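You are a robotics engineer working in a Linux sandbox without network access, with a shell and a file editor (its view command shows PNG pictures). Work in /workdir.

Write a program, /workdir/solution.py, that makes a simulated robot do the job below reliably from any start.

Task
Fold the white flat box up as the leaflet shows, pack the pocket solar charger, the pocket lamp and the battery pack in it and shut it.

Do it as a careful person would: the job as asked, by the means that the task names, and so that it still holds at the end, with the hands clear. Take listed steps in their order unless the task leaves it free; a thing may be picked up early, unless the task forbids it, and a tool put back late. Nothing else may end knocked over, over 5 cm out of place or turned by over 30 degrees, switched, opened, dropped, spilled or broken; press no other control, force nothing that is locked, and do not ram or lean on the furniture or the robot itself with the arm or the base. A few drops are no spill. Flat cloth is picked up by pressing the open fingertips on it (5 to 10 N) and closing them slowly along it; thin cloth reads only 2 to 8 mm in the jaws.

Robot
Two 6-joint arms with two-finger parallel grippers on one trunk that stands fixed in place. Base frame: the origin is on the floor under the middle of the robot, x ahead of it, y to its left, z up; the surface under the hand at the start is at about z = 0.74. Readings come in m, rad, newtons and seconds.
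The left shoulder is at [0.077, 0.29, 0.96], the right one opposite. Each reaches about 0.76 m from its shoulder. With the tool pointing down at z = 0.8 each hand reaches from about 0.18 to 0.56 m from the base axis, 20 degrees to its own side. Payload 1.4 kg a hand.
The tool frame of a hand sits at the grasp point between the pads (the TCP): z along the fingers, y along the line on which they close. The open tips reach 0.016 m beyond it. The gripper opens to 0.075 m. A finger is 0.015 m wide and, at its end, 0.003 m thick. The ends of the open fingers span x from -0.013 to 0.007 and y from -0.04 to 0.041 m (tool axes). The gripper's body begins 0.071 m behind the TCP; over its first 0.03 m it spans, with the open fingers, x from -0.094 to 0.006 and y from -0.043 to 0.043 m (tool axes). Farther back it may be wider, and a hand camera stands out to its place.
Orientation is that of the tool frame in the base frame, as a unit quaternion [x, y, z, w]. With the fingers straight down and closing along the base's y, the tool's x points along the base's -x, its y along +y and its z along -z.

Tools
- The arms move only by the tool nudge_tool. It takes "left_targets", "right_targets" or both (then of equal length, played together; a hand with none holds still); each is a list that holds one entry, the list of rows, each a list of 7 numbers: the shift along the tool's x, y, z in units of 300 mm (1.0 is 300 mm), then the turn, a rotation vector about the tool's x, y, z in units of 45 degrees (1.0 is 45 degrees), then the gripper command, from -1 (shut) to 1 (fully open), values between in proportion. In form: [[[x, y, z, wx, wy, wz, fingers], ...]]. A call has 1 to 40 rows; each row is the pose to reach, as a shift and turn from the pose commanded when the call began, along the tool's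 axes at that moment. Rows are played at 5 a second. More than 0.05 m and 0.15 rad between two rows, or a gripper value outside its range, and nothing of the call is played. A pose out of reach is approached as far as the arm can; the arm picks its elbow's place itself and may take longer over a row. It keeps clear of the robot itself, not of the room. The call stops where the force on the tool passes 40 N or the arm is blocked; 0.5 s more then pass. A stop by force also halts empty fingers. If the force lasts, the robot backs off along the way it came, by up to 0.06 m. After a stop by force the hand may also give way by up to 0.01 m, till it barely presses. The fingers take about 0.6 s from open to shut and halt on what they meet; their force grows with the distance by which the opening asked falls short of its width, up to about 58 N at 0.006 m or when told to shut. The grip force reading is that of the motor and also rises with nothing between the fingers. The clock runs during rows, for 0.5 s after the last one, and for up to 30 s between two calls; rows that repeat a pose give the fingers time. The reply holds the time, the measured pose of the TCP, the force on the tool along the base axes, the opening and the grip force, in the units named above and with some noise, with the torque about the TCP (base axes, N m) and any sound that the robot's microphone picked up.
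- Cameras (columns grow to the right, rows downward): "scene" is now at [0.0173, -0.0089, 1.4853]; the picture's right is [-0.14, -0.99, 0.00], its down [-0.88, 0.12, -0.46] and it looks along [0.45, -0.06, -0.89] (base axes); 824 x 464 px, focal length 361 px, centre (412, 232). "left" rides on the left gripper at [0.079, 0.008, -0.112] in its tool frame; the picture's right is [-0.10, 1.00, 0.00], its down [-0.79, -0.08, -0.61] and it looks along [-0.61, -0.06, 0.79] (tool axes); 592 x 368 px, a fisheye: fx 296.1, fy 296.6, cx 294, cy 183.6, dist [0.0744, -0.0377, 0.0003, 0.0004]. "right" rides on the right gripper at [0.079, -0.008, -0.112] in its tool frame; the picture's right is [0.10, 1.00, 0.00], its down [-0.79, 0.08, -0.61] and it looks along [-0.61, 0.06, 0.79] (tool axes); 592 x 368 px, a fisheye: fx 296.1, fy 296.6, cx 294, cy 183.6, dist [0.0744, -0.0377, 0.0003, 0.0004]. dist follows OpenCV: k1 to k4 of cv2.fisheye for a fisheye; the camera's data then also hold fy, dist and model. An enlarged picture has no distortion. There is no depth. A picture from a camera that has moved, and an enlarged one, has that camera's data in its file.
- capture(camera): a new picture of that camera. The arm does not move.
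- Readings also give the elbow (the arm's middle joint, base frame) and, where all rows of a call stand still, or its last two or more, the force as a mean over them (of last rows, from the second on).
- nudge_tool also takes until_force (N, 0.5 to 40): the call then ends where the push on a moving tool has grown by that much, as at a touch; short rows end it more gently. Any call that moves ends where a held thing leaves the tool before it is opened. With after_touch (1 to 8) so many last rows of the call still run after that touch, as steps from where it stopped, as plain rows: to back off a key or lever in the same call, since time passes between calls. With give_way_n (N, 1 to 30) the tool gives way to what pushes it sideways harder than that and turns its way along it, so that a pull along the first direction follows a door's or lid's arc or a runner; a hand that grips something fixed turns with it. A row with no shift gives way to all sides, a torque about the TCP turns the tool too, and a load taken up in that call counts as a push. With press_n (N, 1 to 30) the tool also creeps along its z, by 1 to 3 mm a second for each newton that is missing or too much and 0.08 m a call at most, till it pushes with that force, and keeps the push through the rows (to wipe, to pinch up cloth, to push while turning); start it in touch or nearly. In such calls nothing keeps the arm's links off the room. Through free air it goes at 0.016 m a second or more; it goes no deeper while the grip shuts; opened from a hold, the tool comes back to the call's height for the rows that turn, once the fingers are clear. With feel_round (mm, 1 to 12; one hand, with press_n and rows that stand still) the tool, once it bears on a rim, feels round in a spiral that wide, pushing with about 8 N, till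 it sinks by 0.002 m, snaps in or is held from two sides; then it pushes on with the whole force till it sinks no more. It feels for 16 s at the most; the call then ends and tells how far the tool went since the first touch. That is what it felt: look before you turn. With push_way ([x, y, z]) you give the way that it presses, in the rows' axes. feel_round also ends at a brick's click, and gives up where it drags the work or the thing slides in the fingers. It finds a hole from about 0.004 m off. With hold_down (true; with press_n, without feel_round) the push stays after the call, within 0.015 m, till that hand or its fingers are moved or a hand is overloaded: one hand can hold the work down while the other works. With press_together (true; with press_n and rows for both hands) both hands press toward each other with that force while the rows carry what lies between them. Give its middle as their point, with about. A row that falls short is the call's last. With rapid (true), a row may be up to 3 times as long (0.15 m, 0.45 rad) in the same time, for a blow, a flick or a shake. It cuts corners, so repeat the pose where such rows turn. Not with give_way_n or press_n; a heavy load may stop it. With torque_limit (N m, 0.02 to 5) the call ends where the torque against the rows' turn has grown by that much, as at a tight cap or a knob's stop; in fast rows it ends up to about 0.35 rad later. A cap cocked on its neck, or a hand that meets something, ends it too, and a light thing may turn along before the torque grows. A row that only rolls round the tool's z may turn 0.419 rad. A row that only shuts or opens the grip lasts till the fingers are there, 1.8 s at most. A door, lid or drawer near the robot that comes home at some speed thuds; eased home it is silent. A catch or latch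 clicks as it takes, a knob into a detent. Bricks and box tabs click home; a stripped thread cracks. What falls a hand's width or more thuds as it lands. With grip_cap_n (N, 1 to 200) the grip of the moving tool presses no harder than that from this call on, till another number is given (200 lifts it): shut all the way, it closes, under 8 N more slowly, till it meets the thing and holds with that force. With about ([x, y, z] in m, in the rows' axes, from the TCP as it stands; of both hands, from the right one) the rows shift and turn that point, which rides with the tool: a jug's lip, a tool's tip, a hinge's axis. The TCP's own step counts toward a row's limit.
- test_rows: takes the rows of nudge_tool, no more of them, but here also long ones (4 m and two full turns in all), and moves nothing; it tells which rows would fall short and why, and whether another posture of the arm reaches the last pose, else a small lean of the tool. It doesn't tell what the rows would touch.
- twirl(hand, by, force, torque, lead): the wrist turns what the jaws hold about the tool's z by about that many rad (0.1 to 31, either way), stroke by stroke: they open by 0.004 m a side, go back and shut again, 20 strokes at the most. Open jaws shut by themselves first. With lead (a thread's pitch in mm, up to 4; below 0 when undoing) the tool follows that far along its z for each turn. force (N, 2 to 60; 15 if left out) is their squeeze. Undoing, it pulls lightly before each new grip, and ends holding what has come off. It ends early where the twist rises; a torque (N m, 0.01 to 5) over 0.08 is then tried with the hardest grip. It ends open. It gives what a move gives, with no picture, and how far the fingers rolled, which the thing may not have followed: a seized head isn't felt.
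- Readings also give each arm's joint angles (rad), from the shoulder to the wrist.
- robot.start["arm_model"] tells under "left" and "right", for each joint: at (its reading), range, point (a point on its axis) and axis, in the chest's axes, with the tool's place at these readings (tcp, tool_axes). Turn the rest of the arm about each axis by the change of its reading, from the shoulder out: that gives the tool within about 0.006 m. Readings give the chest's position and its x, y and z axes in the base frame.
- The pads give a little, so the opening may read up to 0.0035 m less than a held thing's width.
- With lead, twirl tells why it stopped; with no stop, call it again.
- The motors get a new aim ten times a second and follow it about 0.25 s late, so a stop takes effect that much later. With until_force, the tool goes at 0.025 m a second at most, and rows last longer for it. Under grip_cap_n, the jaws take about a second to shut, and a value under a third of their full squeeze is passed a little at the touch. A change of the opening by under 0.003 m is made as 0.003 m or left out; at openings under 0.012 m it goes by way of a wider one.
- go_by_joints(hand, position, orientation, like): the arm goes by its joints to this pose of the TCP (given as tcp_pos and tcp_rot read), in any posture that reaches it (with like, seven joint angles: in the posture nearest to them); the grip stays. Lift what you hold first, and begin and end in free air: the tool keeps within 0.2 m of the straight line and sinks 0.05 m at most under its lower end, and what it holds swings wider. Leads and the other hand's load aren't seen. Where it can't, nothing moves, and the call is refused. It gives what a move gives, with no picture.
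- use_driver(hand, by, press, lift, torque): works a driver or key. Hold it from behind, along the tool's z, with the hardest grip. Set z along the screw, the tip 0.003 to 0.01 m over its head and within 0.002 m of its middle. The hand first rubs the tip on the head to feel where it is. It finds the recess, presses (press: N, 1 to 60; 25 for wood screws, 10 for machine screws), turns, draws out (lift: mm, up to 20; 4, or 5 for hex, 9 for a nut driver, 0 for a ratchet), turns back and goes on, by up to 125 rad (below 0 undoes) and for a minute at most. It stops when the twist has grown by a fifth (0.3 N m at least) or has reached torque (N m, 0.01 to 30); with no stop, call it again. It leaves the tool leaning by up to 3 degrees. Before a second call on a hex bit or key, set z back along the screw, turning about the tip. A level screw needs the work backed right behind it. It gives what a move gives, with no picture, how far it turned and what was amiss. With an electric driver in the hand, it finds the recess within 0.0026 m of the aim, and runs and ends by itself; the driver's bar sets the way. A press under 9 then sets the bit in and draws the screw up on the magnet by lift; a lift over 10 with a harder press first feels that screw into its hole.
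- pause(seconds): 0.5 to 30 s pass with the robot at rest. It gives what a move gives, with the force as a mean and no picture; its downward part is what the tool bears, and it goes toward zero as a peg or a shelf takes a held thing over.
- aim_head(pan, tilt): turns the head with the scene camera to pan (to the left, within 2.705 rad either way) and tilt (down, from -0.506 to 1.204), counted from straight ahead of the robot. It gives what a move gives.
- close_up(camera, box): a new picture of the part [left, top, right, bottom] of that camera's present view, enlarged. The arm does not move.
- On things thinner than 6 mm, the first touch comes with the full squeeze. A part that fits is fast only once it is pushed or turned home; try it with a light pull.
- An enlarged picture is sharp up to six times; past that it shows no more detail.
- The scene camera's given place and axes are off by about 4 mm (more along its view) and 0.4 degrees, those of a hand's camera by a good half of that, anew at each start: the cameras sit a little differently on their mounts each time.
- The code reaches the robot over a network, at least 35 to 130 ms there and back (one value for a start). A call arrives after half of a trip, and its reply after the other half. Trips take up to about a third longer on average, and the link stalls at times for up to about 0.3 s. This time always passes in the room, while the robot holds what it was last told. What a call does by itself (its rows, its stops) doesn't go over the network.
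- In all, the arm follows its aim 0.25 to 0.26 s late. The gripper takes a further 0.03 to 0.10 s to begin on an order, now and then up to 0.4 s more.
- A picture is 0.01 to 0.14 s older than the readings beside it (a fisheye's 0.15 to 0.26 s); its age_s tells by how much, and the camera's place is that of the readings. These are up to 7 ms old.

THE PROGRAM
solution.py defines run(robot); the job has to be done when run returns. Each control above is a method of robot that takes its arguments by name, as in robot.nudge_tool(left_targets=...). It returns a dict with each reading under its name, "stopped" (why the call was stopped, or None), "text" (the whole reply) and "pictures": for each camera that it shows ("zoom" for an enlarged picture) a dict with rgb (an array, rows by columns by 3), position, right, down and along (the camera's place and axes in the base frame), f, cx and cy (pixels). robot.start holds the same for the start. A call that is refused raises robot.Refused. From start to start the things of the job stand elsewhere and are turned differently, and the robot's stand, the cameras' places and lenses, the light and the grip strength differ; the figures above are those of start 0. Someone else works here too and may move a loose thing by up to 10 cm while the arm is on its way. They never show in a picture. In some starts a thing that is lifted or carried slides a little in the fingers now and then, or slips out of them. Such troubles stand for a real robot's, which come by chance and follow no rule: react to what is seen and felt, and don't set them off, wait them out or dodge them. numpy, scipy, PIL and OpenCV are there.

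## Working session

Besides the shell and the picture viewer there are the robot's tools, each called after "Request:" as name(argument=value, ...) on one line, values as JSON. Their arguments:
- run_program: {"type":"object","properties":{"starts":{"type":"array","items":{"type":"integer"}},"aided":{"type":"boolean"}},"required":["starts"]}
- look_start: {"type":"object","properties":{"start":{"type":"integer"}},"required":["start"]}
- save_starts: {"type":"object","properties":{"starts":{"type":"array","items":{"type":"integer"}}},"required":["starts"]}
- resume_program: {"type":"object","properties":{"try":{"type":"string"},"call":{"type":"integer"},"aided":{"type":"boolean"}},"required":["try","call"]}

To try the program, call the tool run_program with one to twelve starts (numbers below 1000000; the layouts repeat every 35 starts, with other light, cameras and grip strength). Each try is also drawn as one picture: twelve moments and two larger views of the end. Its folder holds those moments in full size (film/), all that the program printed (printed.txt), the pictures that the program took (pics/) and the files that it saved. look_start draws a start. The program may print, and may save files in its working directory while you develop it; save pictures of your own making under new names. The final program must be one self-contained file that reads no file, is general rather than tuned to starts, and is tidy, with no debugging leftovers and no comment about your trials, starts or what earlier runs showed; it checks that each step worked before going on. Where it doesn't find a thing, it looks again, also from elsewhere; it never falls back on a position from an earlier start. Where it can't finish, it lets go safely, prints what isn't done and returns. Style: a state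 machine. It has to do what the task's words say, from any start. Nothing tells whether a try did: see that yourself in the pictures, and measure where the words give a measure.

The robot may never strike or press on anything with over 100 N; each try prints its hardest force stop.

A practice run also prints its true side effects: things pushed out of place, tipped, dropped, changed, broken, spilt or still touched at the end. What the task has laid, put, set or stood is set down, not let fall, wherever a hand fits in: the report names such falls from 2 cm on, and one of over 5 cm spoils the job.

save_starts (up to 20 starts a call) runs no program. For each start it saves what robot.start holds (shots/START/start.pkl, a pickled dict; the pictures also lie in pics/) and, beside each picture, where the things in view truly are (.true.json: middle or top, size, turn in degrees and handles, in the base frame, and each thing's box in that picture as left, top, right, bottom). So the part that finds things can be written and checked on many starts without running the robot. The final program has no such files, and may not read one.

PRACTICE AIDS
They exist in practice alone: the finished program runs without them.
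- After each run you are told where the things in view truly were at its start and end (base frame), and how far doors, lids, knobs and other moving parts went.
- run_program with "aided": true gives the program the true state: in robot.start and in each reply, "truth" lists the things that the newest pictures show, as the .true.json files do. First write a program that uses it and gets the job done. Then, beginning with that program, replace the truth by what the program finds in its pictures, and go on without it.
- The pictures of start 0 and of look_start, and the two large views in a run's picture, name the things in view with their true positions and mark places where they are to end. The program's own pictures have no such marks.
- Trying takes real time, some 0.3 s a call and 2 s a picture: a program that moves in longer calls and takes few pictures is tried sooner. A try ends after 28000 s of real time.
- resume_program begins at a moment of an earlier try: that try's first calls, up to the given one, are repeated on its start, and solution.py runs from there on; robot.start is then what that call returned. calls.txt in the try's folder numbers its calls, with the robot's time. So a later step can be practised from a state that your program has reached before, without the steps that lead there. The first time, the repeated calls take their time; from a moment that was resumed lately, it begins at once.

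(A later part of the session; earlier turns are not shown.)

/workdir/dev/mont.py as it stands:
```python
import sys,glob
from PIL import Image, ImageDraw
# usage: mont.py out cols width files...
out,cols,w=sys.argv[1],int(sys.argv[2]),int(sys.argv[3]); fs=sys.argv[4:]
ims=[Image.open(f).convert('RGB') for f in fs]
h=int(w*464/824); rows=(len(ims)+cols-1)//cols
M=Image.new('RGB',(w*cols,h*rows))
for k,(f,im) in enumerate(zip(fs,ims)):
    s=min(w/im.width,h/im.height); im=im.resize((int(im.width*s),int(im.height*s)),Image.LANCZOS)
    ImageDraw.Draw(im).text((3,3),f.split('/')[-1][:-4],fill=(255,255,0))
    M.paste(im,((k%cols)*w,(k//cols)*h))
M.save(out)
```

```bash
cd /workdir; cat parts/50_job.py; cat dev/dj.py; cat dev/sv.py; cat solution.py
```

```text
# ---------------------------------------------------------------------------------------------------- the steps

class Fold:
    """A step of the leaflet: the angles that it should leave, the least that will do, and what else it may leave."""

    item = None

    def __init__(self, name, result, least, skills, state=lambda angles: None, mishaps=()):
        self.name, self.result, self.least, self.state, self.mishaps = name, result, least, state, mishaps
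        self.variants = functools.lru_cache(None)(lambda state: tasks_of(skills(state)))
        self.tries = 0

    def done(self, eyes):
        return all(eyes.angles[panel] >= angle for panel, angle in self.least.items())

    def tasks(self, planner):
        return self.variants(self.state(planner.eyes.angles))

    def outcomes(self, angles):
        return [{**angles, **change} for change in (self.result, {}, *self.mishaps)]


class Pack:
    """The step of laying one thing in the tray."""

    def __init__(self, item):
        self.name, self.item, self.tries = "pack the " + item, item, 0
        self.slot = Frame(4, ITEMS[item].slot, 0)
        grips = [item_grip(ITEMS[item].size, tilt, back) for tilt in (0, 15, 30) for back in (0, 1)]
        self.takes = grip_tasks(grips)
        self.lays = [Task(within(self.slot, grip.take), hand, grip) for grip in grips for hand in HANDS]

    def done(self, eyes):
        return eyes.in_tray(eyes.items[self.item])

    def take_for(self, lay, takes):
        """The easiest grip with the same hand at the same slant."""
        alike = [(ease, take) for ease, take in takes
                 if take.worker == lay.worker and take.grip.slant() == lay.grip.slant()]
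        return max(alike, key=lambda rated: rated[0])[1] if alike else None

    def tasks(self, planner):
        takes = planner.takes(self.item, self.takes)
        return [lay for lay in self.lays if self.take_for(lay, takes)] or self.lays


def side_step(side):
    wall = SIDES[side] + " side"

    def skills(flat):
        return [on_side(side, fold_side(heading, tilt, holder, flat))
                for heading, holder in ((0, 0), (0, -90), (180, 90), (180, 180)) for tilt in (8, 22, 36)]

    return Fold("fold up the " + wall, {wall: 82}, {wall: 71}, skills, lambda angles: angles[wall] < 14, [{wall: 25}])


def ears_step(side):
    ears = {-1: SIDES[side] + " front ear", 1: SIDES[side] + " back ear"}

    def skills(starts):
        return [on_side(side, fold_ears(grip_on_side(1, wall_grip(u, -97, tool(heading, 28), CARD)), dict(starts), tilt))
                for u, heading in ((25, 0), (-25, 180)) for tilt in (10, 18, 26)]

    def starts(angles):
        return tuple((end, round(angles[ear], -1)) for end, ear in ears.items() if angles[ear] < 74)

    return Fold("turn in the %s ears" % SIDES[side], dict.fromkeys(ears.values(), 88), dict.fromkeys(ears.values(), 74),
                skills, starts, [{ears[-1]: 88}])


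def front_step():
    def skills(state):
        return [on_side(side, roll_front(state, wall_grip(20, -97, tool(0, 28), CARD), tilt, tool(*press)))
                for side in SIDES for tilt in (-5, 8, 20) for press in ((-90, 5), (90, 5), (-90, 14))]

    def state(angles):
        rolled = angles["front wall"] + angles["wall top"] + angles["inner wall"]
        return "flat" if angles["front wall"] < 18 else "raised" if rolled < 120 else "sprung"

    def front(*angles):
        return dict(zip(("front wall", "wall top", "inner wall"), angles))

    locked = {**front(89, 85, 94), **{name + part: 89 for name in SIDES.values() for part in (" side", " front ear")}}
    return Fold("roll the front wall over and lock it", locked, front(80, 45, 45), skills, state,
                [front(51, 51, 62), front(45, 0, 0), front(48, 35, 10)])


def wing_step(side):
    def skills(_):
        return [on_side(side, fold_edge(wall_grip(-53, -60, tool(*holder), DOUBLE_WALL), Frame(165, -92, 0), 102, *worker))
                for holder in itertools.product((90, -90), (5, 28)) for worker in itertools.product((0, 180), (5, 20, 35))]

    wing = SIDES[side] + " wing"
    return Fold("bend up the " + wing, {wing: 55}, {wing: 40}, skills)


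def flap_step():
    def skills(_):
        return [fold_edge(wall_grip(-53, v, tool(*holder), DOUBLE_WALL), Frame(204.6, 0, 90), 140, *worker)
                for v in (-60, 60) for holder in itertools.product((90, -90), (5, 28))
                for worker in itertools.product((0, 180), (5, 20, 35))]

    return Fold("bend up the flap", {"flap": 78}, {"flap": 62}, skills)


def lid_step():
    def skills(state):
        return [on_side(side, shut_lid(*state, *slants))
                for side in SIDES for slants in itertools.product((20, 28, 35), (-8, 0), (42, 48))]

    def state(angles):
        if angles["back wall"] < 14:
            return "open", 2 * round(angles["flap"] / 2) if angles["flap"] > 60 else 78
        return "half raised" if angles["back wall"] < 55 else "raised" if angles["lid"] < 52 else "wings in", 78

    def lid(back, top, wings, flap):
        return {"back wall": back, "lid": top, "left wing": wings, "right wing": wings, "flap": flap}

    return Fold("shut the lid", lid(90, 90, 87, 90), {"back wall": 80, "lid": 81}, skills, state,
                [lid(83, 66, 87, 70), lid(73, 31, 50, 76), lid(60, 10, 55, 76), lid(25, 0, 55, 78)])


def make_stages():
    """The leaflet's order. The steps within a stage may come in any order."""
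    return [[side_step(side) for side in SIDES], [ears_step(side) for side in SIDES], [front_step()],
            [wing_step(side) for side in SIDES] + [flap_step()], [Pack(item) for item in ITEMS], [lid_step()]]


# ---------------------------------------------------------------------------------------------------- the job

class Job:
    """The state machine. Each state does one thing and returns the next state."""

    MOST_TRIES, MOST_TROUBLES, MOST_MOVES = 4, 12, 45
    CARRY = 84

    def __init__(self, robot):
        self.hands = Hands(robot)
        self.eyes, self.planner, self.stages = Eyes(self.hands), None, make_stages()
        self.calibrations = {h: Calibration(arm, robot.start["pictures"][h]) for h, arm in self.hands.arms.items()}
        self.first_look = robot.start["pictures"]["scene"], self.hands.figures()
        self.uncalibrated = list(HANDS)
        self.step = self.task = self.path = self.item = self.target = None
        self.expected, self.troubles, self.moves = None, 0, 0

    def run(self):
        state = self.survey
        while state:
            try:
                state = state()
            except Trouble as trouble:
                print("While in '%s': %s." % (state.__name__, trouble))
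                self.troubles += 1
                if self.task:
                    self.task.failures += 1
                state = None if state == self.give_up else self.recover
        undone = [step.name for stage in self.stages for step in stage if not (self.planner and step.done(self.eyes))]
        print("Not done: %s." % "; ".join(undone) if undone else "The box is folded, packed and shut.")

    def survey(self):
        hands, eyes = self.hands, self.eyes
        hands.park("left")
        hands.go("right", hands.arms["right"].aside())
        eyes.find_blank()
        eyes.find_items(list(ITEMS))
        sights = [eyes.sight(eyes.capture(eyes.GAZES[0])), eyes.sight(*self.first_look)]
        hands.park()
        hands.room = eyes.room = Room([eyes.sight(eyes.capture(eyes.GAZES[0])), *sights], eyes.loose())
        self.planner = Planner(hands.arms, eyes)
        return self.calibrate

    def calibrate(self):
        """One hand looks at the flat blank from many sides, to learn where its readings are wrong."""
        hands, hand, box = self.hands, self.uncalibrated[0], self.eyes.box
        calibration = self.calibrations[hand]
        calibration.forget()
        for way in calibration.poses(box, hands.room, hands.arms[OTHER[hand]].figure()):
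            hands.go(hand, way)
            hands.move({hand: [Way(), Way()]})
            calibration.add(hands.call("capture", camera=hand)["pictures"][hand], box)
        following = self.inspect()
        if abs(self.eyes.box.outer(RIM) - box.outer(RIM)).max() > 8:
            raise Trouble("the box has moved")
        if len(calibration.sightings) < 5:
            raise Trouble("the %s hand saw too little of the box" % hand)
        self.uncalibrated.pop(0)
        return following if self.uncalibrated else self.choose

    def inspect(self):
        """Draw the hands back, and see how the box is folded and where everything lies."""
        eyes, self.task = self.eyes, None
        self.hands.park()
        guesses, free = self.expected or ([eyes.angles], [])
        sight = eyes.find_box(guesses, free)
        self.expected = None
        if eyes.angles["back wall"] < 14:
            missing = eyes.spot(sight, ITEMS, 0.8)
            if missing:
                eyes.find_items(missing)
        return self.calibrate if self.uncalibrated else self.choose

    def choose(self):
        """Take the next step where the box lies. Else haul the box first, and before either move things out of the way."""
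        eyes, planner = self.eyes, self.planner
        while len(self.stages) > 2 and all(step.done(eyes) for step in self.stages[0]):
            self.stages.pop(0)
        stages = [steps for steps in ([step for step in stage if not step.done(eyes)] for stage in self.stages) if steps]
        self.moves += 1
        if not stages:
            return None
        if self.moves > self.MOST_MOVES or any(step.tries >= self.MOST_TRIES for step in stages[0]):
            return self.give_up
        within_reach = [step for step in stages[0] if not step.item or planner.takes(step.item, step.takes)]
        if not within_reach:
            return self.plan_shift(stages[0][0].item, [], [])
        stages[0] = within_reach
        options = [(step, task) for step in stages[0] for task in [planner.pick(step.tasks(planner), eyes.box)] if task]
        if options:
            self.step, task = min(options, key=lambda option: len(planner.touched(option[1], eyes.box)))
            legs, tasks = [], [task] + [task for _, task in options]
        else:
            legs, tasks = planner.hauls([[step.tasks(planner) for step in stage] for stage in stages])
        for name in planner.in_the_way(legs, tasks):
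            return self.plan_shift(name, legs, tasks)
        if legs:
            self.task, self.path = legs[0]
            return self.haul
        self.task = tasks[0]
        self.step.tries += 1
        return self.pack if self.step.item else self.fold

    def plan_shift(self, name, legs, tasks):
        self.item = name
        self.task, self.target = self.planner.shift(name, self.planner.sweep(legs, tasks, self.eyes.box))
        return self.shift

    def fold(self):
        self.hands.clicks = 0
        self.expected = self.step.outcomes(self.eyes.angles), list(self.step.least)
        self.hands.play(within(self.eyes.box, self.task.beats), self.task.worker, self.eyes.confirm_box)
        return self.inspect

    def haul(self):
        hands, eyes, hand, grip = self.hands, self.eyes, self.task.worker, self.task.grip
        hands.play(within(eyes.box, grip.take), hand, eyes.confirm_box)
        hands.move({hand: [Frame(*pose).ways([grip.carry])[0] for pose in fine_path(self.path)]})
        eyes.box = Frame(*self.path[-1])
        hands.play(within(eyes.box, grip.let), hand)
        return self.inspect

    def shift(self):
        self.carry(self.item, self.task, self.task.grip, self.target)
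        return self.inspect

    def pack(self):
        step, box = self.step, self.eyes.box
        take = step.take_for(self.task, self.planner.takes(step.item, step.takes))
        self.carry(step.item, take, self.task.grip, Frame(*box.outer(step.slot.origin)[:2], box.pose[2]), up(THICKNESS))
        return self.inspect

    def carry(self, name, take, grip, target, ground=up(0)):
        """Take a thing and set it down at the target, with the grip as it is to be there."""
        hands, hand, (hover, seize) = self.hands, take.worker, take.grip.take
        hands.play(within(self.eyes.items[name], [hover]), hand)
        origin = self.eyes.confirm_item(name, self.calibrations[hand])
        hands.play(within(origin, [Beat(hover.ways[0][-1:]), seize]), hand)
        start, end = origin.ways([take.grip.carry])[0], target.ways([grip.carry])[0]
        if seize.jaws:
            try:
                hands.move({hand: [start._replace(p=start.p * (1, 1, 0) + up(self.CARRY))]})
                hands.move({hand: hands.route(hand, end._replace(p=end.p * (1, 1, 0) + up(self.CARRY)), self.CARRY)})
                hands.settle([hand])
                if hands.arms[hand].width < seize.jaws[0]:
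                    raise Trouble("the %s has slipped from the fingers" % name)
                if ground.any():
                    self.eyes.confirm_box()
            except Trouble:
                if hands.arms[hand].width >= seize.jaws[0]:
                    hands.move({hand: hands.route(hand, start._replace(p=start.p * (1, 1, 0) + up(self.CARRY)), self.CARRY)})
                    hands.play(within(origin, take.grip.let), hand)
                raise
        else:
            hands.move({hand: [start, end]}, 12)
        self.eyes.items[name] = target
        hands.play(within(target, grip.let), hand)

    def recover(self):
        if self.troubles > self.MOST_TROUBLES:
            return self.give_up
        self.hands.let_go()
        return self.inspect if self.planner else self.survey

    def give_up(self):
        self.hands.let_go()
        self.hands.park()


def run(robot):
    Job(robot).run()
"""the job with logging and checkpoints; truth is only printed"""
from hz import *
import full,time,traceback
from p1 import tf,TN
from p3 import LONG
BACK={v:k for k,v in LONG.items()}
class Rec:
    def __init__(s,robot,start=None): s.r=robot; s.start=start or robot.start; s.Refused=robot.Refused; s.n=0; s.truth={}; s.clock=0; s.log=[]; s.f=open('trace.txt','w'); s.note(robot.start)
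    def note(s,r):
        for t in r.get('truth') or []: s.truth[t['name'].replace('white flat box ','')]=t
        s.clock=r.get('clock',s.clock)
    def say(s,*a): print(*a,file=s.f,flush=True)
    def __getattr__(s,name):
        def f(**kw):
            r=getattr(s.r,name)(**kw); s.n+=1; s.note(r)
            if s.n<30: s.log.append((name,kw,r))
            if r.get('stopped'): s.say('   STOP',s.n,r['stopped'][:90])
            for l in r['text'].split('\n'):
                if any(k in l.lower() for k in('heard','out of reach')): s.say('   TEXT',s.n,l[:160])
            return r
        return f
def instrument(j,r):
    H,E=j.hands,j.eyes; f=lambda v:'(%.0f %.0f %.0f)'%tuple(v); r.last={}; r.bias=getattr(r,'bias',None)
    def tang(): return {SHORT[k]:t['now'] for k,t in r.truth.items() if k in SHORT}
    def off():
        if 'white flat box' not in r.truth or E.box is None or r.bias is None: return ''
        t=r.truth['white flat box']; p=tf(t)+r.bias; d=E.box.inner(p*(1,1,0)); dy=wrap(p[2]-E.box.pose[2])
        return '' if abs(d).max()<2.5 and abs(dy)<1 and not t['tilt'] else 'box(%.0f %.0f %.0f|%s)'%(d[0],d[1],dy,t['tilt'])
    def play(beats,w,check=None):
        for i,b in enumerate(beats):
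            n=r.n
            try: Hands.play(H,[b],w,check if b.settle else None)
            finally:
                if b.settle: check=None
                a=tang(); ch=' '.join('%s %.0f'%(k,v) for k,v in a.items() if abs(v-r.last.get(k,0))>2); r.last.update({k:v for k,v in a.items() if abs(v-r.last.get(k,0))>2})
                if r.n>n: r.say('  %d #%d'%(i,r.n),' '.join('%s%s F%s w%.1f'%(h[0],f(E.box.inner(a.tip()[0])),f(a.push@E.box.axes),a.width) for h,a in H.arms.items() if not a.parked),ch,off())
    H.play=play
    agree=Sight.agreement
    def agreement(s,pose,angles):
        v=agree(s,pose,angles); r.say('  agree #%d %.2f'%(r.n,v)); return v
    Sight.agreement=agreement
    ci=E.confirm_item
    def confirm_item(n,c):
        fr=ci(n,c); r.say('  confirm',n,fr.pose-E.items[n].pose); return fr
    E.confirm_item=confirm_item
    def wrap_state(name):
        g=getattr(j,name)
        def state():
            tag=''
            if name=='haul': tag='H%s(%.0f,%.0f,%.0f)'%(j.task.worker[0],*j.path[-1])
            if name=='shift': tag='%s%s:%s(%.0f,%.0f)'%('S' if j.task.grip.take[1].jaws else 'D',j.task.worker[0],j.item[0],*j.target.pose[:2])
            if name in('fold','pack'): tag='%s/%s%.0f'%(''.join(w[0] for w in j.step.name.split()[-2:] if w!='the'),j.task.worker[0],j.planner.ease(j.task,E.box.pose)[0])
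            if tag:
                r.say('==',tag,'#%d t%.0f'%(r.n,r.clock),E.box.pose,j.step.tasks(j.planner).index(j.task) if name=='fold' else ''); print(tag,end=' ')
            if name=='choose': ck(j,r)
            if name=='recover': r.say('== recover #%d'%r.n)
            free=j.expected[1] if j.expected else []
            try: nxt=g()
            except Trouble as e: r.say('TROUBLE #%d'%r.n,e); print('#%d'%r.n,end=' '); raise
            if name=='survey':
                if r.truth: r.bias=E.box.pose-tf(r.truth['white flat box'])
                pickle.dump((r.start,r.log),open('log.pkl','wb'))
            if name=='calibrate': r.say('cal',[(len(c.sightings),np.degrees(c.arm.errors[:6]),c.arm.errors[6:9],'%.2f'%np.sqrt(np.mean(c.misses(c.arm.errors/c.DOUBT)[18:]**2))) for c in j.calibrations.values() if c.sightings])
            if name=='inspect':
                a=tang(); txt=' '.join('%s%.0f'%(BACK[k],E.angles[k])+('/%.0f'%a[BACK[k]] if BACK[k] in a and abs(a[BACK[k]]-E.angles[k])>4 else '') for k in free)
                r.say('  seen #%d'%r.n,E.box.pose,txt,off(),*['%s%s'%(n[0],f(E.box.inner(fr.origin)+up(wrap(2*(fr.pose[2]-E.box.pose[2]))/2))) for n,fr in E.items.items() if E.in_tray(fr)])
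                if txt: print('[%s]'%txt,end=' ')
            return nxt
        state.__name__=name; setattr(j,name,state)
    for n in 'survey calibrate inspect choose fold haul shift pack recover'.split(): wrap_state(n)
def ck(j,r):
    os.makedirs('ck',exist_ok=True); E={k:v for k,v in j.eyes.__dict__.items() if k not in('hands','room','confirm_item')}
    if not os.path.exists('ck/room.pkl'): pickle.dump((r.start,j.eyes.room),open('ck/room.pkl','wb'))
    pickle.dump((j.hands.arms,j.calibrations,E,len(j.stages),r.truth,r.bias),open('ck/%d.pkl'%r.n,'wb'))
def restore(robot,run,n):
    d='/workdir/runs/%s/ck/'%run; start,room=pickle.load(open(d+'room.pkl','rb')); arms,cal,E,ns,truth,bias=pickle.load(open(d+'%d.pkl'%n,'rb'))
    r=Rec(robot,start); r.n=n; r.truth={**truth,**r.truth}; r.bias=bias; j=Job(r); j.hands.arms=arms; j.calibrations=cal; j.eyes.__dict__.update(E); j.hands.room=j.eyes.room=room
    j.planner=Planner(arms,j.eyes); j.stages=j.stages[-ns:]; j.uncalibrated=[]; return j,r
def go(j,r):
    instrument(j,r)
    try: j.run()
    except Exception: traceback.print_exc(limit=-4); raise
    finally: print('t%.0f'%r.clock)
def run(robot):
    r=Rec(robot); go(Job(r),r)
class Halt(BaseException): pass
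def resume(run,n,moves=99,prepare=None):
    def f(robot):
        j,r=restore(robot,run,n); choose=j.choose; count=[0]
        def limited():
            count[0]+=1
            return choose() if count[0]<=moves else None
        j.choose=limited; j.survey=lambda:j.choose
        if prepare: prepare(j,r)
        b=r.bias; instrument(j,r); j.survey=lambda:j.choose; j.run(); print('t%.0f'%r.clock)
    return f
class Lab:
    """free experiments from a checkpoint"""
    def __init__(s,robot,run,n): s.j,s.r=restore(robot,run,n); s.H,s.E=s.j.hands,s.j.eyes
    def rep(s,tag='',*keys):
        f=lambda v:'(%.1f %.1f %.1f)'%tuple(v); E=s.E; t=s.r.truth['white flat box']; p=tf(t)+s.r.bias; d=E.box.inner(p*(1,1,0))
        a={SHORT[k]:t['now'] for k,t in s.r.truth.items() if k in SHORT}
        print(tag,' '.join('%s%s F(%.0f %.0f %.0f) w%.1f'%(h[0],f(E.box.inner(a.tip()[0])),*(a.push@E.box.axes),a.width) for h,a in s.H.arms.items() if not a.parked),'b(%.0f %.0f %.0f)'%(d[0],d[1],wrap(p[2]-E.box.pose[2])),' '.join('%s%.0f'%(k,a[k]) for k in keys if k in a))
    def do(s,beats,hand,side=-1,v=True,keys=()):
        for i,b in enumerate(within(s.E.box,on_side(side,beats))):
            try: s.H.play([b],hand)
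            finally:
                if v: s.rep(' %d'%i,*keys)
    def snap(s,h): return s.H.call('capture',camera=h)
def lab(f,run,n):
    def g(robot):
        b=Lab(robot,run,n)
        try: f(b)
        except Trouble as e: print('TROUBLE',b.r.n,e)
        print('t%.0f'%b.r.clock)
    return g
"""survey only"""
from hz import *
class Rec:
    def __init__(s,robot): s.r=robot; s.log=[]; s.start=robot.start; s.Refused=robot.Refused
    def __getattr__(s,name):
        def f(**kw):
            r=getattr(s.r,name)(**kw); s.log.append((name,kw,r)); return r
        return f
def run(robot):
    r=Rec(robot); j=Job(r)
    try:
        j.survey(); j.inspect(); T={t['name']:t for x in [(0,0,r.start)]+r.log for t in x[2].get('truth') or []}
        from p1 import tf,TN
        print(j.eyes.box.pose-tf(T['white flat box']),*[(j.eyes.items[n].pose-tf(T[TN[n]])+(0,0,90))%(1e9,1e9,180)*(0,0,1)-(0,0,90)+(j.eyes.items[n].pose-tf(T[TN[n]]))*(1,1,0) for n in ITEMS],sum('pictures' in x[2] and len(x[2]['pictures']) for x in r.log))
    except Trouble as e: print('TROUBLE',e)
    finally:
        pickle.dump((r.start,r.log),open('log.pkl','wb')); robot.aim_head(pan=2.5,tilt=0)
import sys; sys.path.insert(0,'/workdir/dev')
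from dj import *
def f(b):
    R=tool(180,22); low=up(drop(R,0))
    def finger(v,z): return vec(74,v-27.3,z)+low
    b.do([Beat([(finger(-92,90),rx(-2)@R,52),(finger(-92,14),)],settle=True),Beat([(finger(-92,4),),(finger(-92,3),None,None,up(-3))],step=4)],'left',1)
    b.snap('left')
    for v in (94,96,98,100,102,104,106):
        b.do([Beat([(finger(-v,3-(v-92)/7),None,None,(0,-1.5*(v-92)/14,-3))],step=1.5)],'left',1)
        if v in (98,102,106): b.snap('left')
run=lab(f,'113_start106',70)
```

```bash
cd /workdir; ls runs/114_start106/pics | tail -8; cat runs/114_start106/printed.txt | tail -20; cat runs/113_start106/trace.txt | head -150
```

```text
095_left.json
095_left.png
099_left.json
099_left.png
103_left.json
103_left.png
106_left.json
106_left.png
 0 l(74.3 118.8 16.2) F(1 -1 -0) w51.6 b(-0 -0 0) 
 1 l(71.7 119.4 2.3) F(1 -1 -4) w51.6 b(-0 -0 0) 
 0 l(71.9 120.5 2.7) F(-2 2 -4) w51.9 b(-0 -0 0) 
 0 l(72.2 120.9 2.7) F(-3 3 -2) w51.9 b(-0 -0 0) 
 0 l(72.3 121.3 2.6) F(-2 2 -2) w51.9 b(-0 -0 0) 
 0 l(72.5 121.9 2.6) F(-2 2 -2) w51.9 b(-0 -0 0) 
 0 l(72.5 122.6 2.0) F(-1 2 -2) w51.9 b(-0 -0 0) 
 0 l(72.4 129.4 2.6) F(1 -0 -1) w51.9 b(0 1 0) 
 0 l(72.5 130.6 2.5) F(-1 2 -2) w51.9 b(0 1 0) 
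t131
  agree #4 0.97
  agree #4 0.82
  agree #4 0.69
  agree #39 0.95
  seen #40 [480.5 -28.5  -6.7]  
cal [(9, array([ 0.1,  0.7,  0.3,  1.4, -0.6, -5.1]), array([10.6, -1.7, -1. ]), '0.76')]
  agree #69 0.95
  seen #70 [480.5 -28.5  -6.7]  
cal [(9, array([ 0.1,  0.7,  0.3,  1.4, -0.6, -5.1]), array([10.6, -1.7, -1. ]), '0.76'), (9, array([-0. ,  0.9, -0. ,  0.3,  0.9,  3.7]), array([ 3.5, -2.6, -3.2]), '0.79')]
== ls/l3 #70 t114 [480.5 -28.5  -6.7] 16
  agree #75 0.94
  0 #75 l(74 119 19) F(1 -1 0) w51.6  
  1 #76 l(70 120 4) F(1 -1 -4) w51.6  
  2 #77 l(72 127 4) F(-1 2 -2) w51.9  
  3 #78 l(70 121 2) F(-0 -0 -6) w35.4  
TROUBLE #78 the left jaws read 35.4 mm
== recover #78
  agree #82 0.94
  seen #83 [476.5 -31.5  -5.3] ls0 
== Sr:s(280,-420) #83 t137 [476.5 -31.5  -5.3] 
  0 #87 r(-169 129 43) F(0 -2 -1) w69.9  
  confirm solar charger [-0.2  0.2  0.6]
  0 #89 r(-169 129 43) F(-0 -1 0) w69.9  
  1 #90 r(-169 130 6) F(0 -0 -0) w47.3  
  0 #95 r(-159 -401 8) F(0 -1 -0) w47.3  
  1 #96 r(-159 -401 82) F(-3 1 1) w55.1  
  agree #98 0.95
  seen #99 [476.  -31.   -5.5]  
== Sl:b(640,200) #99 t170 [476.  -31.   -5.5] 
  0 #103 l(141 166 32) F(-4 1 1) w59.4  
TROUBLE #104 the battery pack has moved
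== recover #104
  agree #108 0.95
  seen #109 [475.5 -31.   -5.5]  
== Sl:b(640,200) #109 t187 [475.5 -31.   -5.5] 
  0 #113 l(146 163 46) F(4 -0 -0) w60.0  
  confirm battery pack [ 4.1 -2.8  0.4]
  0 #115 l(151 163 49) F(-1 -1 -0) w60.0  
  1 #116 l(150 161 7) F(2 0 -0) w37.4  
  0 #121 l(143 247 10) F(0 1 -0) w37.4  
  1 #122 l(144 246 87) F(2 -0 1) w44.4  
  agree #124 0.95
  seen #125 [475.5 -31.   -5.5]  
== ls/l2 #125 t216 [475.5 -31.   -5.5] 22
  agree #130 0.95
  0 #130 l(75 119 20) F(1 -1 -1) w51.6  
  1 #131 l(70 120 4) F(2 -1 -4) w51.6  
  2 #132 l(71 130 4) F(-0 2 -1) w51.6  
  3 #133 l(69 123 2) F(-1 -0 -5) w35.4  
TROUBLE #133 the left jaws read 35.4 mm
== recover #133
  agree #137 0.95
  seen #138 [466.  -32.5  -2. ] ls0 
== Hr(406,-12,-12) #138 t238 [466.  -32.5  -2. ] 
  agree #143 0.95
  0 #143 r(75 -119 17) F(2 -0 -1) w52.2  
  1 #144 r(71 -121 3) F(1 -1 -4) w52.2  
  2 #145 r(73 -128 3) F(0 -1 -3) w52.5  
  3 #146 r(71 -121 1) F(1 -0 -5) w35.7  
TROUBLE #146 the right jaws read 35.7 mm
== recover #146
   TEXT 149 right hand out of reach, approached as far as the arm can: row 15 (row 15: joint 4 at its end (1 is at the shoulder); short by 0.031 m and 0.087 rad)
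TROUBLE #149 a pose was out of reach
== recover #149
  agree #152 0.95
  seen #153 [464.5 -31.5  -2.5]  
== Hr(404,-32,-2) #153 t267 [464.5 -31.5  -2.5] 
  agree #158 0.94
  0 #158 r(75 -120 17) F(-0 -1 1) w51.6  
  1 #159 r(72 -122 3) F(0 1 -4) w51.6  
  2 #160 r(73 -129 2) F(-0 -2 -1) w51.9  
  3 #161 r(69 -127 -1) F(1 1 -5) w38.6  box(-0 -6 -1|0)
  0 #163 r(77 -125 92) F(1 0 1) w42.6  box(7 -3 -2|0)
  agree #165 0.94
  seen #166 [411.5 -35.   -4.5]  
== rs/r11 #166 t292 [411.5 -35.   -4.5] 17
  agree #171 0.94
  0 #171 r(73 -120 17) F(-0 0 0) w51.6  
  1 #172 r(69 -120 4) F(-1 -0 -3) w51.3  
  2 #173 r(68 -134 2) F(-0 -1 -1) w51.6  box(-0 -6 -1|0)
  3 #174 r(65 -128 -0) F(1 2 -8) w38.3  box(0 -9 -1|0)
  4 #176 r(71 -106 19) F(1 2 -1) w38.3 rs 50 box(3 2 -0|0)
  5 #177 r(72 -116 10) F(-2 -2 0) w38.3 rs 22 
  6 #181 l(-30 54 15) F(-1 1 -1) w0.0 r(72 -116 10) F(-0 0 0) w38.3  
  7 #182 l(-36 53 -0) F(1 -1 -12) w0.0 r(72 -116 10) F(-0 -1 1) w38.3  
  8 #183 l(-36 53 -0) F(-0 0 -12) w0.0 r(71 -93 62) F(1 0 0) w42.3  box(0 1 -1|0)
  9 #186 l(-36 53 -0) F(1 -0 -12) w0.0 r(-1 -160 9) F(-0 -1 0) w0.0  box(0 1 -1|0)
  10 #188 l(-36 54 -0) F(1 -1 -12) w0.0 r(-2 -77 16) F(-1 8 -12) w0.0 rfe -19 rs 143 rbe -19 box(0 1 -1|0)
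  11 #189 l(-34 88 96) F(0 -1 1) w0.0 r(-1 -126 92) F(-0 -0 1) w0.0 rfe -6 rs 83 rbe -6 box(2 8 -1|0)
  agree #192 0.92
  seen #193 [415.  -28.   -5.2] rs82 
== ls/l11 #193 t349 [415.  -28.   -5.2] 16
  agree #198 0.91
  0 #198 l(74 119 19) F(1 -0 -0) w51.6  
  1 #199 l(69 121 4) F(1 -1 -2) w51.6  
  2 #200 l(71 129 4) F(0 1 -2) w51.6  
  3 #201 l(69 123 2) F(0 -0 -6) w35.1  
TROUBLE #201 the left jaws read 35.1 mm
== recover #201
  agree #205 0.92
  seen #206 [413.  -27.5  -4.3] ls1 
== ls/l8 #206 t370 [413.  -27.5  -4.3] 16
   STOP 208 stopped in row 3 (left hand): the force on the tool passed its limit at 40 N (the readings
  agree #212 0.91
  0 #212 l(72 119 17) F(-0 -0 1) w52.2  
  1 #213 l(69 120 4) F(0 1 -1) w52.2  
  2 #214 l(68 137 2) F(0 2 -2) w52.2  box(-0 6 1|0)
  3 #215 l(65 131 -0) F(0 -1 -6) w38.3  box(0 10 1|0)
  4 #217 l(73 107 21) F(1 -2 -1) w38.3 ls 49 box(6 -3 -0|1)
  5 #218 l(73 119 12) F(0 -1 0) w38.3 ls 21 box(4 -2 -0|0)
  6 #222 l(73 119 12) F(-1 1 1) w38.3 r(-28 -53 16) F(0 1 -1) w0.0  box(4 -1 -0|0)
  7 #223 l(73 119 12) F(-1 0 2) w38.3 r(-32 -54 0) F(1 2 -12) w0.0  box(4 -1 -0|0)
  8 #224 l(72 98 64) F(-1 0 0) w42.3 r(-33 -53 0) F(-0 1 -10) w0.0  box(4 -1 1|0)
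  9 #227 l(0 161 9) F(1 0 1) w0.0 r(-33 -53 0) F(-0 1 -10) w0.0  box(4 -1 1|0)
  10 #229 l(-1 71 18) F(-1 -5 -10) w0.0 r(-33 -54 -0) F(1 0 -11) w0.0 lfe -22 ls 144 lbe -22 box(5 -3 -1|0)
  11 #230 l(-1 126 91) F(1 -0 1) w0.0 r(-30 -85 98) F(-0 -1 1) w0.0 lfe -8 ls 84 lbe -8 box(5 -4 -0|0)
  agree #233 0.88
  seen #234 [418.  -31.5  -4.7] ls83 
== Hr(418,-72,15) #234 t430 [418.  -31.5  -4.7] 
  agree #239 0.87
  0 #239 r(0 97 59) F(1 3 0) w36.0  
  1 #240 r(0 99 27) F(-1 -1 -1) w2.0 ls 90 
  0 #242 r(1 94 97) F(1 -1 1) w36.0 ls 84 
  agree #244 0.89
  seen #245 [419.5 -72.   15.3]  
== le/l10 #245 t451 [419.5 -72.   15.3] 6
  agree #250 0.89
  0 #250 r(-25 -96 58) F(1 1 -0) w36.0  
  1 #251 r(-24 -97 27) F(-0 0 -1) w2.0 rs 90 
  2 #252 r(-25 -97 26) F(0 -1 -1) w2.0  
  3 #257 l(-90 97 56) F(0 -0 0) w40.0 r(-25 -97 26) F(-1 0 -3) w2.0  
  4 #258 l(-90 98 28) F(1 1 -1) w2.0 r(-25 -97 26) F(0 -0 -3) w2.0 lfe -0 ls 90 box(-1 -0 -1|0)
  5 #260 l(-22 82 28) F(1 2 0) w2.0 r(-25 -97 26) F(-0 -0 -4) w2.0 lfe 152 box(-1 -0 -1|0)
  6 #261 l(-50 63 90) F(1 -2 1) w23.8 r(-25 -97 26) F(-1 -0 -3) w2.0 lfe 88 ls 84 box(-1 -0 -1|0)
  7 #264 l(89 99 55) F(2 -2 0) w40.0 r(-25 -97 26) F(-0 0 -2) w2.0  box(-1 -0 -1|0)
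  8 #265 l(92 97 34) F(0 -1 -2) w1.7 r(-25 -97 26) F(-1 -0 -3) w2.0 ls 90 lbe -0 box(-1 -0 -1|0)
  9 #267 l(18 78 33) F(-1 1 -2) w1.7 r(-25 -97 26) F(-1 -0 -3) w2.0 lbe 152 box(-1 -0 -1|0)
  10 #268 l(53 62 92) F(2 -2 1) w23.8 r(-25 -97 26) F(1 -0 -4) w2.0 ls 84 lbe 88 box(-1 -0 -1|0)
  11 #269 l(53 61 93) F(0 1 1) w23.8 r(-25 -97 97) F(1 -0 1) w36.0 rs 83 box(-1 -0 -1|0)
  agree #272 0.93
  seen #273 [419.  -72.5  15.2] lfe88 lbe89 
== Hl(439,28,-55) #273 t522 [419.  -72.5  15.2] 
  agree #278 0.90
  0 #278 l(-0 97 59) F(1 -1 -1) w35.7  
  1 #279 l(0 96 28) F(-0 -1 -1) w2.0 ls 90 
  0 #281 l(3 97 96) F(-3 -3 0) w36.0 ls 84 box(3 1 0|0)
  agree #283 0.95
  seen #284 [442.5  24.5 -54.5]  
== re/r20 #284 t545 [442.5  24.5 -54.5] 11
  agree #289 0.95
```

```bash
cd /workdir; python3 dev/mont.py pics/a.png 2 592 runs/114_start106/pics/095_left.png runs/114_start106/pics/099_left.png runs/114_start106/pics/103_left.png runs/114_start106/pics/106_left.png; sed -n 150,260p runs/113_start106/trace.txt
```

```text
  agree #289 0.95
  0 #289 l(-24 96 57) F(-0 0 0) w36.0  
  1 #290 l(-23 97 28) F(-1 0 -2) w2.0 ls 90 
  2 #291 l(-24 97 27) F(0 1 -3) w2.0  
  3 #296 l(-24 97 27) F(-0 1 -3) w2.0 r(-89 -99 57) F(1 1 -0) w40.0  
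  4 #297 l(-24 97 27) F(-1 -0 -5) w2.0 r(-90 -97 29) F(-0 -1 -1) w2.0 rfe -0 rs 90 
  5 #299 l(-24 97 27) F(-0 -1 -4) w2.0 r(-23 -80 29) F(0 1 -0) w2.0 rfe 152 
  6 #300 l(-24 97 27) F(-0 0 -4) w2.0 r(-49 -62 92) F(1 -1 1) w24.1 rfe 88 rs 83 
  7 #303 l(-24 97 27) F(-1 0 -4) w2.0 r(90 -98 58) F(-0 1 0) w40.0  
  8 #304 l(-24 97 27) F(-0 -1 -4) w2.0 r(90 -97 27) F(0 -1 -1) w2.0 rs 90 rbe 0 
  9 #306 l(-24 97 27) F(-1 -1 -4) w2.0 r(20 -80 27) F(-1 -0 0) w2.0 rbe 153 
  10 #307 l(-24 97 27) F(0 -0 -4) w2.0 r(52 -61 89) F(-0 1 1) w24.1 rs 84 rbe 88 
  11 #308 l(-23 98 101) F(1 1 1) w36.0 r(52 -61 89) F(0 0 0) w24.1 ls 84 
  agree #311 0.96
  seen #312 [442.   24.5 -54.7] rfe88 rbe90 
== li/l7 #312 t617 [442.   24.5 -54.7] 4
  agree #318 0.96
  0 #318 r(19 -98 57) F(1 -0 0) w36.0  
  1 #319 r(19 -96 30) F(1 0 -1) w2.0 rs 89 
  2 #323 l(-180 -16 18) F(0 1 -1) w0.0 r(20 -96 68) F(-0 0 -0) w2.0 rs 80 box(0 -1 -0|10)
  3 #324 l(-144 -12 -1) F(2 1 -1) w0.0 r(22 -96 68) F(-1 -1 -0) w2.0  box(4 -1 -0|10)
  4 #325 l(-144 -12 -1) F(2 0 -1) w0.0 r(22 -100 31) F(-1 0 -2) w2.0 iw 2 wt 3 fw 5 rs 90 box(5 -3 -1|1)
  5 #326 l(-144 -12 -1) F(1 0 -0) w0.0 r(22 -102 98) F(-1 -0 1) w36.0 fw 2 rs 84 box(6 -3 -1|1)
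  6 #327 l(-144 -11 -1) F(0 1 -0) w0.0 r(18 -14 13) F(-1 -2 0) w0.0  box(7 -4 -1|1)
  7 #328 l(-144 -12 -1) F(2 0 0) w0.0 r(17 -18 -2) F(-4 -0 -20) w0.0  box(7 -4 -1|0)
  8 #329 l(-53 -2 80) F(3 2 -0) w0.0 r(17 -18 -2) F(-3 0 -22) w0.0 iw 6 wt 7 fw 84 box(7 -4 -1|0)
  9 #330 l(-65 3 75) F(0 0 -0) w44.1 r(17 -18 -2) F(-3 1 -20) w0.0 fw 90 box(7 -4 -1|0)
  10 #331 l(-47 1 37) F(-1 -1 -6) w44.4 r(17 -18 -2) F(-3 1 -21) w0.0 iw 12 wt 86 fw 82 rs 88 ls 88 box(7 -4 -1|0)
  11 #332 l(-32 0 4) F(0 1 -2) w44.1 r(17 -18 -2) F(-3 1 -20) w0.0 iw 33 wt 94 fw 87 box(7 -4 -1|0)
  12 #333 l(-33 2 4) F(-0 0 -1) w44.4 r(17 -18 -2) F(-4 -1 -20) w0.0  box(7 -4 -1|0)
   STOP 334 stopped in row 6 (left hand): the held thing left the tool; the commanded pose is now the 
   STOP 335 stopped in row 13 (left hand): the held thing left the tool; the commanded pose is now the
  13 #336 l(-50 1 1) F(0 -0 -1) w15.1 r(16 -15 -2) F(-4 -0 -21) w0.0 iw 101 wt 72 box(3 -3 -0|0)
   STOP 337 stopped in row 4 (left hand): the held thing left the tool; the commanded pose is now the 
  14 #338 l(-52 1 9) F(0 -0 3) w10.7 r(16 -13 -2) F(-4 -1 -20) w0.0 iw 109 wt 70 fw 90 box(3 -3 -0|0)
  15 #339 l(-53 3 -2) F(-0 0 -9) w10.7 r(16 -13 -2) F(-4 1 -20) w0.0  box(3 -3 -0|0)
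  16 #340 l(-52 0 7) F(1 0 0) w10.7 r(16 -13 -2) F(-4 0 -20) w0.0  box(3 -3 -0|0)
  17 #341 l(-52 2 0) F(0 -2 -9) w10.7 r(16 -13 -2) F(-4 0 -22) w0.0  box(3 -3 -0|0)
  18 #342 l(-53 0 6) F(1 1 1) w8.7 r(15 -13 -2) F(-4 -0 -21) w0.0  box(3 -3 -0|0)
  19 #343 l(-53 1 2) F(-0 0 -12) w8.7 r(15 -13 -2) F(-3 -1 -21) w0.0  box(3 -3 -0|0)
  20 #344 l(-52 1 9) F(2 1 5) w10.7 r(15 -13 -2) F(-3 0 -21) w0.0  box(3 -3 -0|0)
  21 #345 l(-53 3 -1) F(-1 -1 -8) w10.7 r(15 -13 -2) F(-4 -0 -21) w0.0  box(3 -3 -0|0)
   STOP 346 stopped in row 6 (left hand): the held thing left the tool; the commanded pose is now the 
  22 #347 l(-52 2 17) F(2 2 -0) w10.1 r(16 -11 -2) F(-5 -0 -22) w0.0  box(2 -4 -0|0)
   STOP 348 stopped in row 1 (left hand): the held thing left the tool; the commanded pose is now the 
   STOP 349 stopped in row 1 (left hand): the held thing left the tool; the commanded pose is now the 
  23 #350 l(-53 4 -2) F(2 0 -11) w8.7 r(15 -8 -2) F(-4 -2 -18) w0.0  box(2 -4 -0|0)
  24 #351 l(-53 2 6) F(1 1 0) w8.4 r(15 -8 -1) F(-4 -0 -19) w0.0 wt 72 box(2 -4 -0|0)
  25 #352 l(-53 3 1) F(3 -0 -12) w8.4 r(15 -8 -2) F(-4 -1 -20) w0.0  box(2 -4 -0|0)
  26 #353 l(-52 1 7) F(0 0 2) w10.7 r(15 -8 -2) F(-4 -1 -20) w0.0 iw 105 box(2 -4 -0|0)
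  27 #354 l(-53 3 -2) F(-1 -1 -12) w10.7 r(15 -8 -2) F(-3 -2 -19) w0.0 iw 102 wt 77 box(2 -4 -0|0)
  28 #355 l(-53 0 8) F(1 -1 4) w9.6 r(15 -8 -2) F(-4 -1 -20) w0.0  box(2 -4 -0|0)
  29 #356 l(-53 2 -2) F(-2 -1 -11) w9.6 r(15 -8 -2) F(-4 -2 -19) w0.0 wt 79 box(2 -4 -0|0)
  30 #357 l(-53 -0 12) F(2 0 -0) w9.3 r(15 -8 -1) F(-3 -2 -19) w0.0  box(2 -4 -0|0)
   TEXT 358 heard: click, click
  31 #358 l(-54 3 0) F(0 -0 -7) w9.3 r(15 -8 -2) F(-3 -1 -20) w0.0 iw 100 box(2 -4 -0|0)
  32 #359 l(-50 2 99) F(-1 -0 1) w30.4 r(35 -13 94) F(0 -0 1) w0.0  box(2 -4 -0|0)
  agree #362 0.97
  seen #363 [441.   20.5 -54.7] fw88 wt85/80 iw94/99 
== rw/r15 #363 t723 [441.   20.5 -54.7] 35
  agree #368 0.97
  0 #368 l(-53 -60 58) F(0 1 -0) w36.5  
  1 #369 l(-53 -60 30) F(0 1 -0) w9.3  
  2 #373 l(-52 -60 57) F(-1 0 0) w9.3 r(165 -151 27) F(1 -0 -0) w53.6  
  3 #374 l(-52 -60 57) F(-1 -0 1) w9.3 r(164 -104 28) F(-0 2 -1) w53.6  
  4 #375 l(-53 -58 57) F(1 -1 1) w9.3 r(164 -105 26) F(0 1 0) w7.8 bw -2 rw 30 box(-1 3 1|2)
  5 #376 l(-52 -58 30) F(0 -0 -2) w9.3 r(165 -100 17) F(-1 0 0) w2.3 bw 0 rw 46 box(1 4 1|1)
  6 #378 r(167 -101 17) F(0 1 -2) w2.3  box(1 4 1|1)
  7 #380 r(166 -81 23) F(-0 0 -2) w2.3 rw 100 box(3 8 -0|1)
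  8 #381 r(165 -126 99) F(0 -1 -0) w30.2 rw 55 box(1 4 -0|0)
  agree #383 0.95
  seen #384 [446.5  21.5 -54. ] rw54 
```

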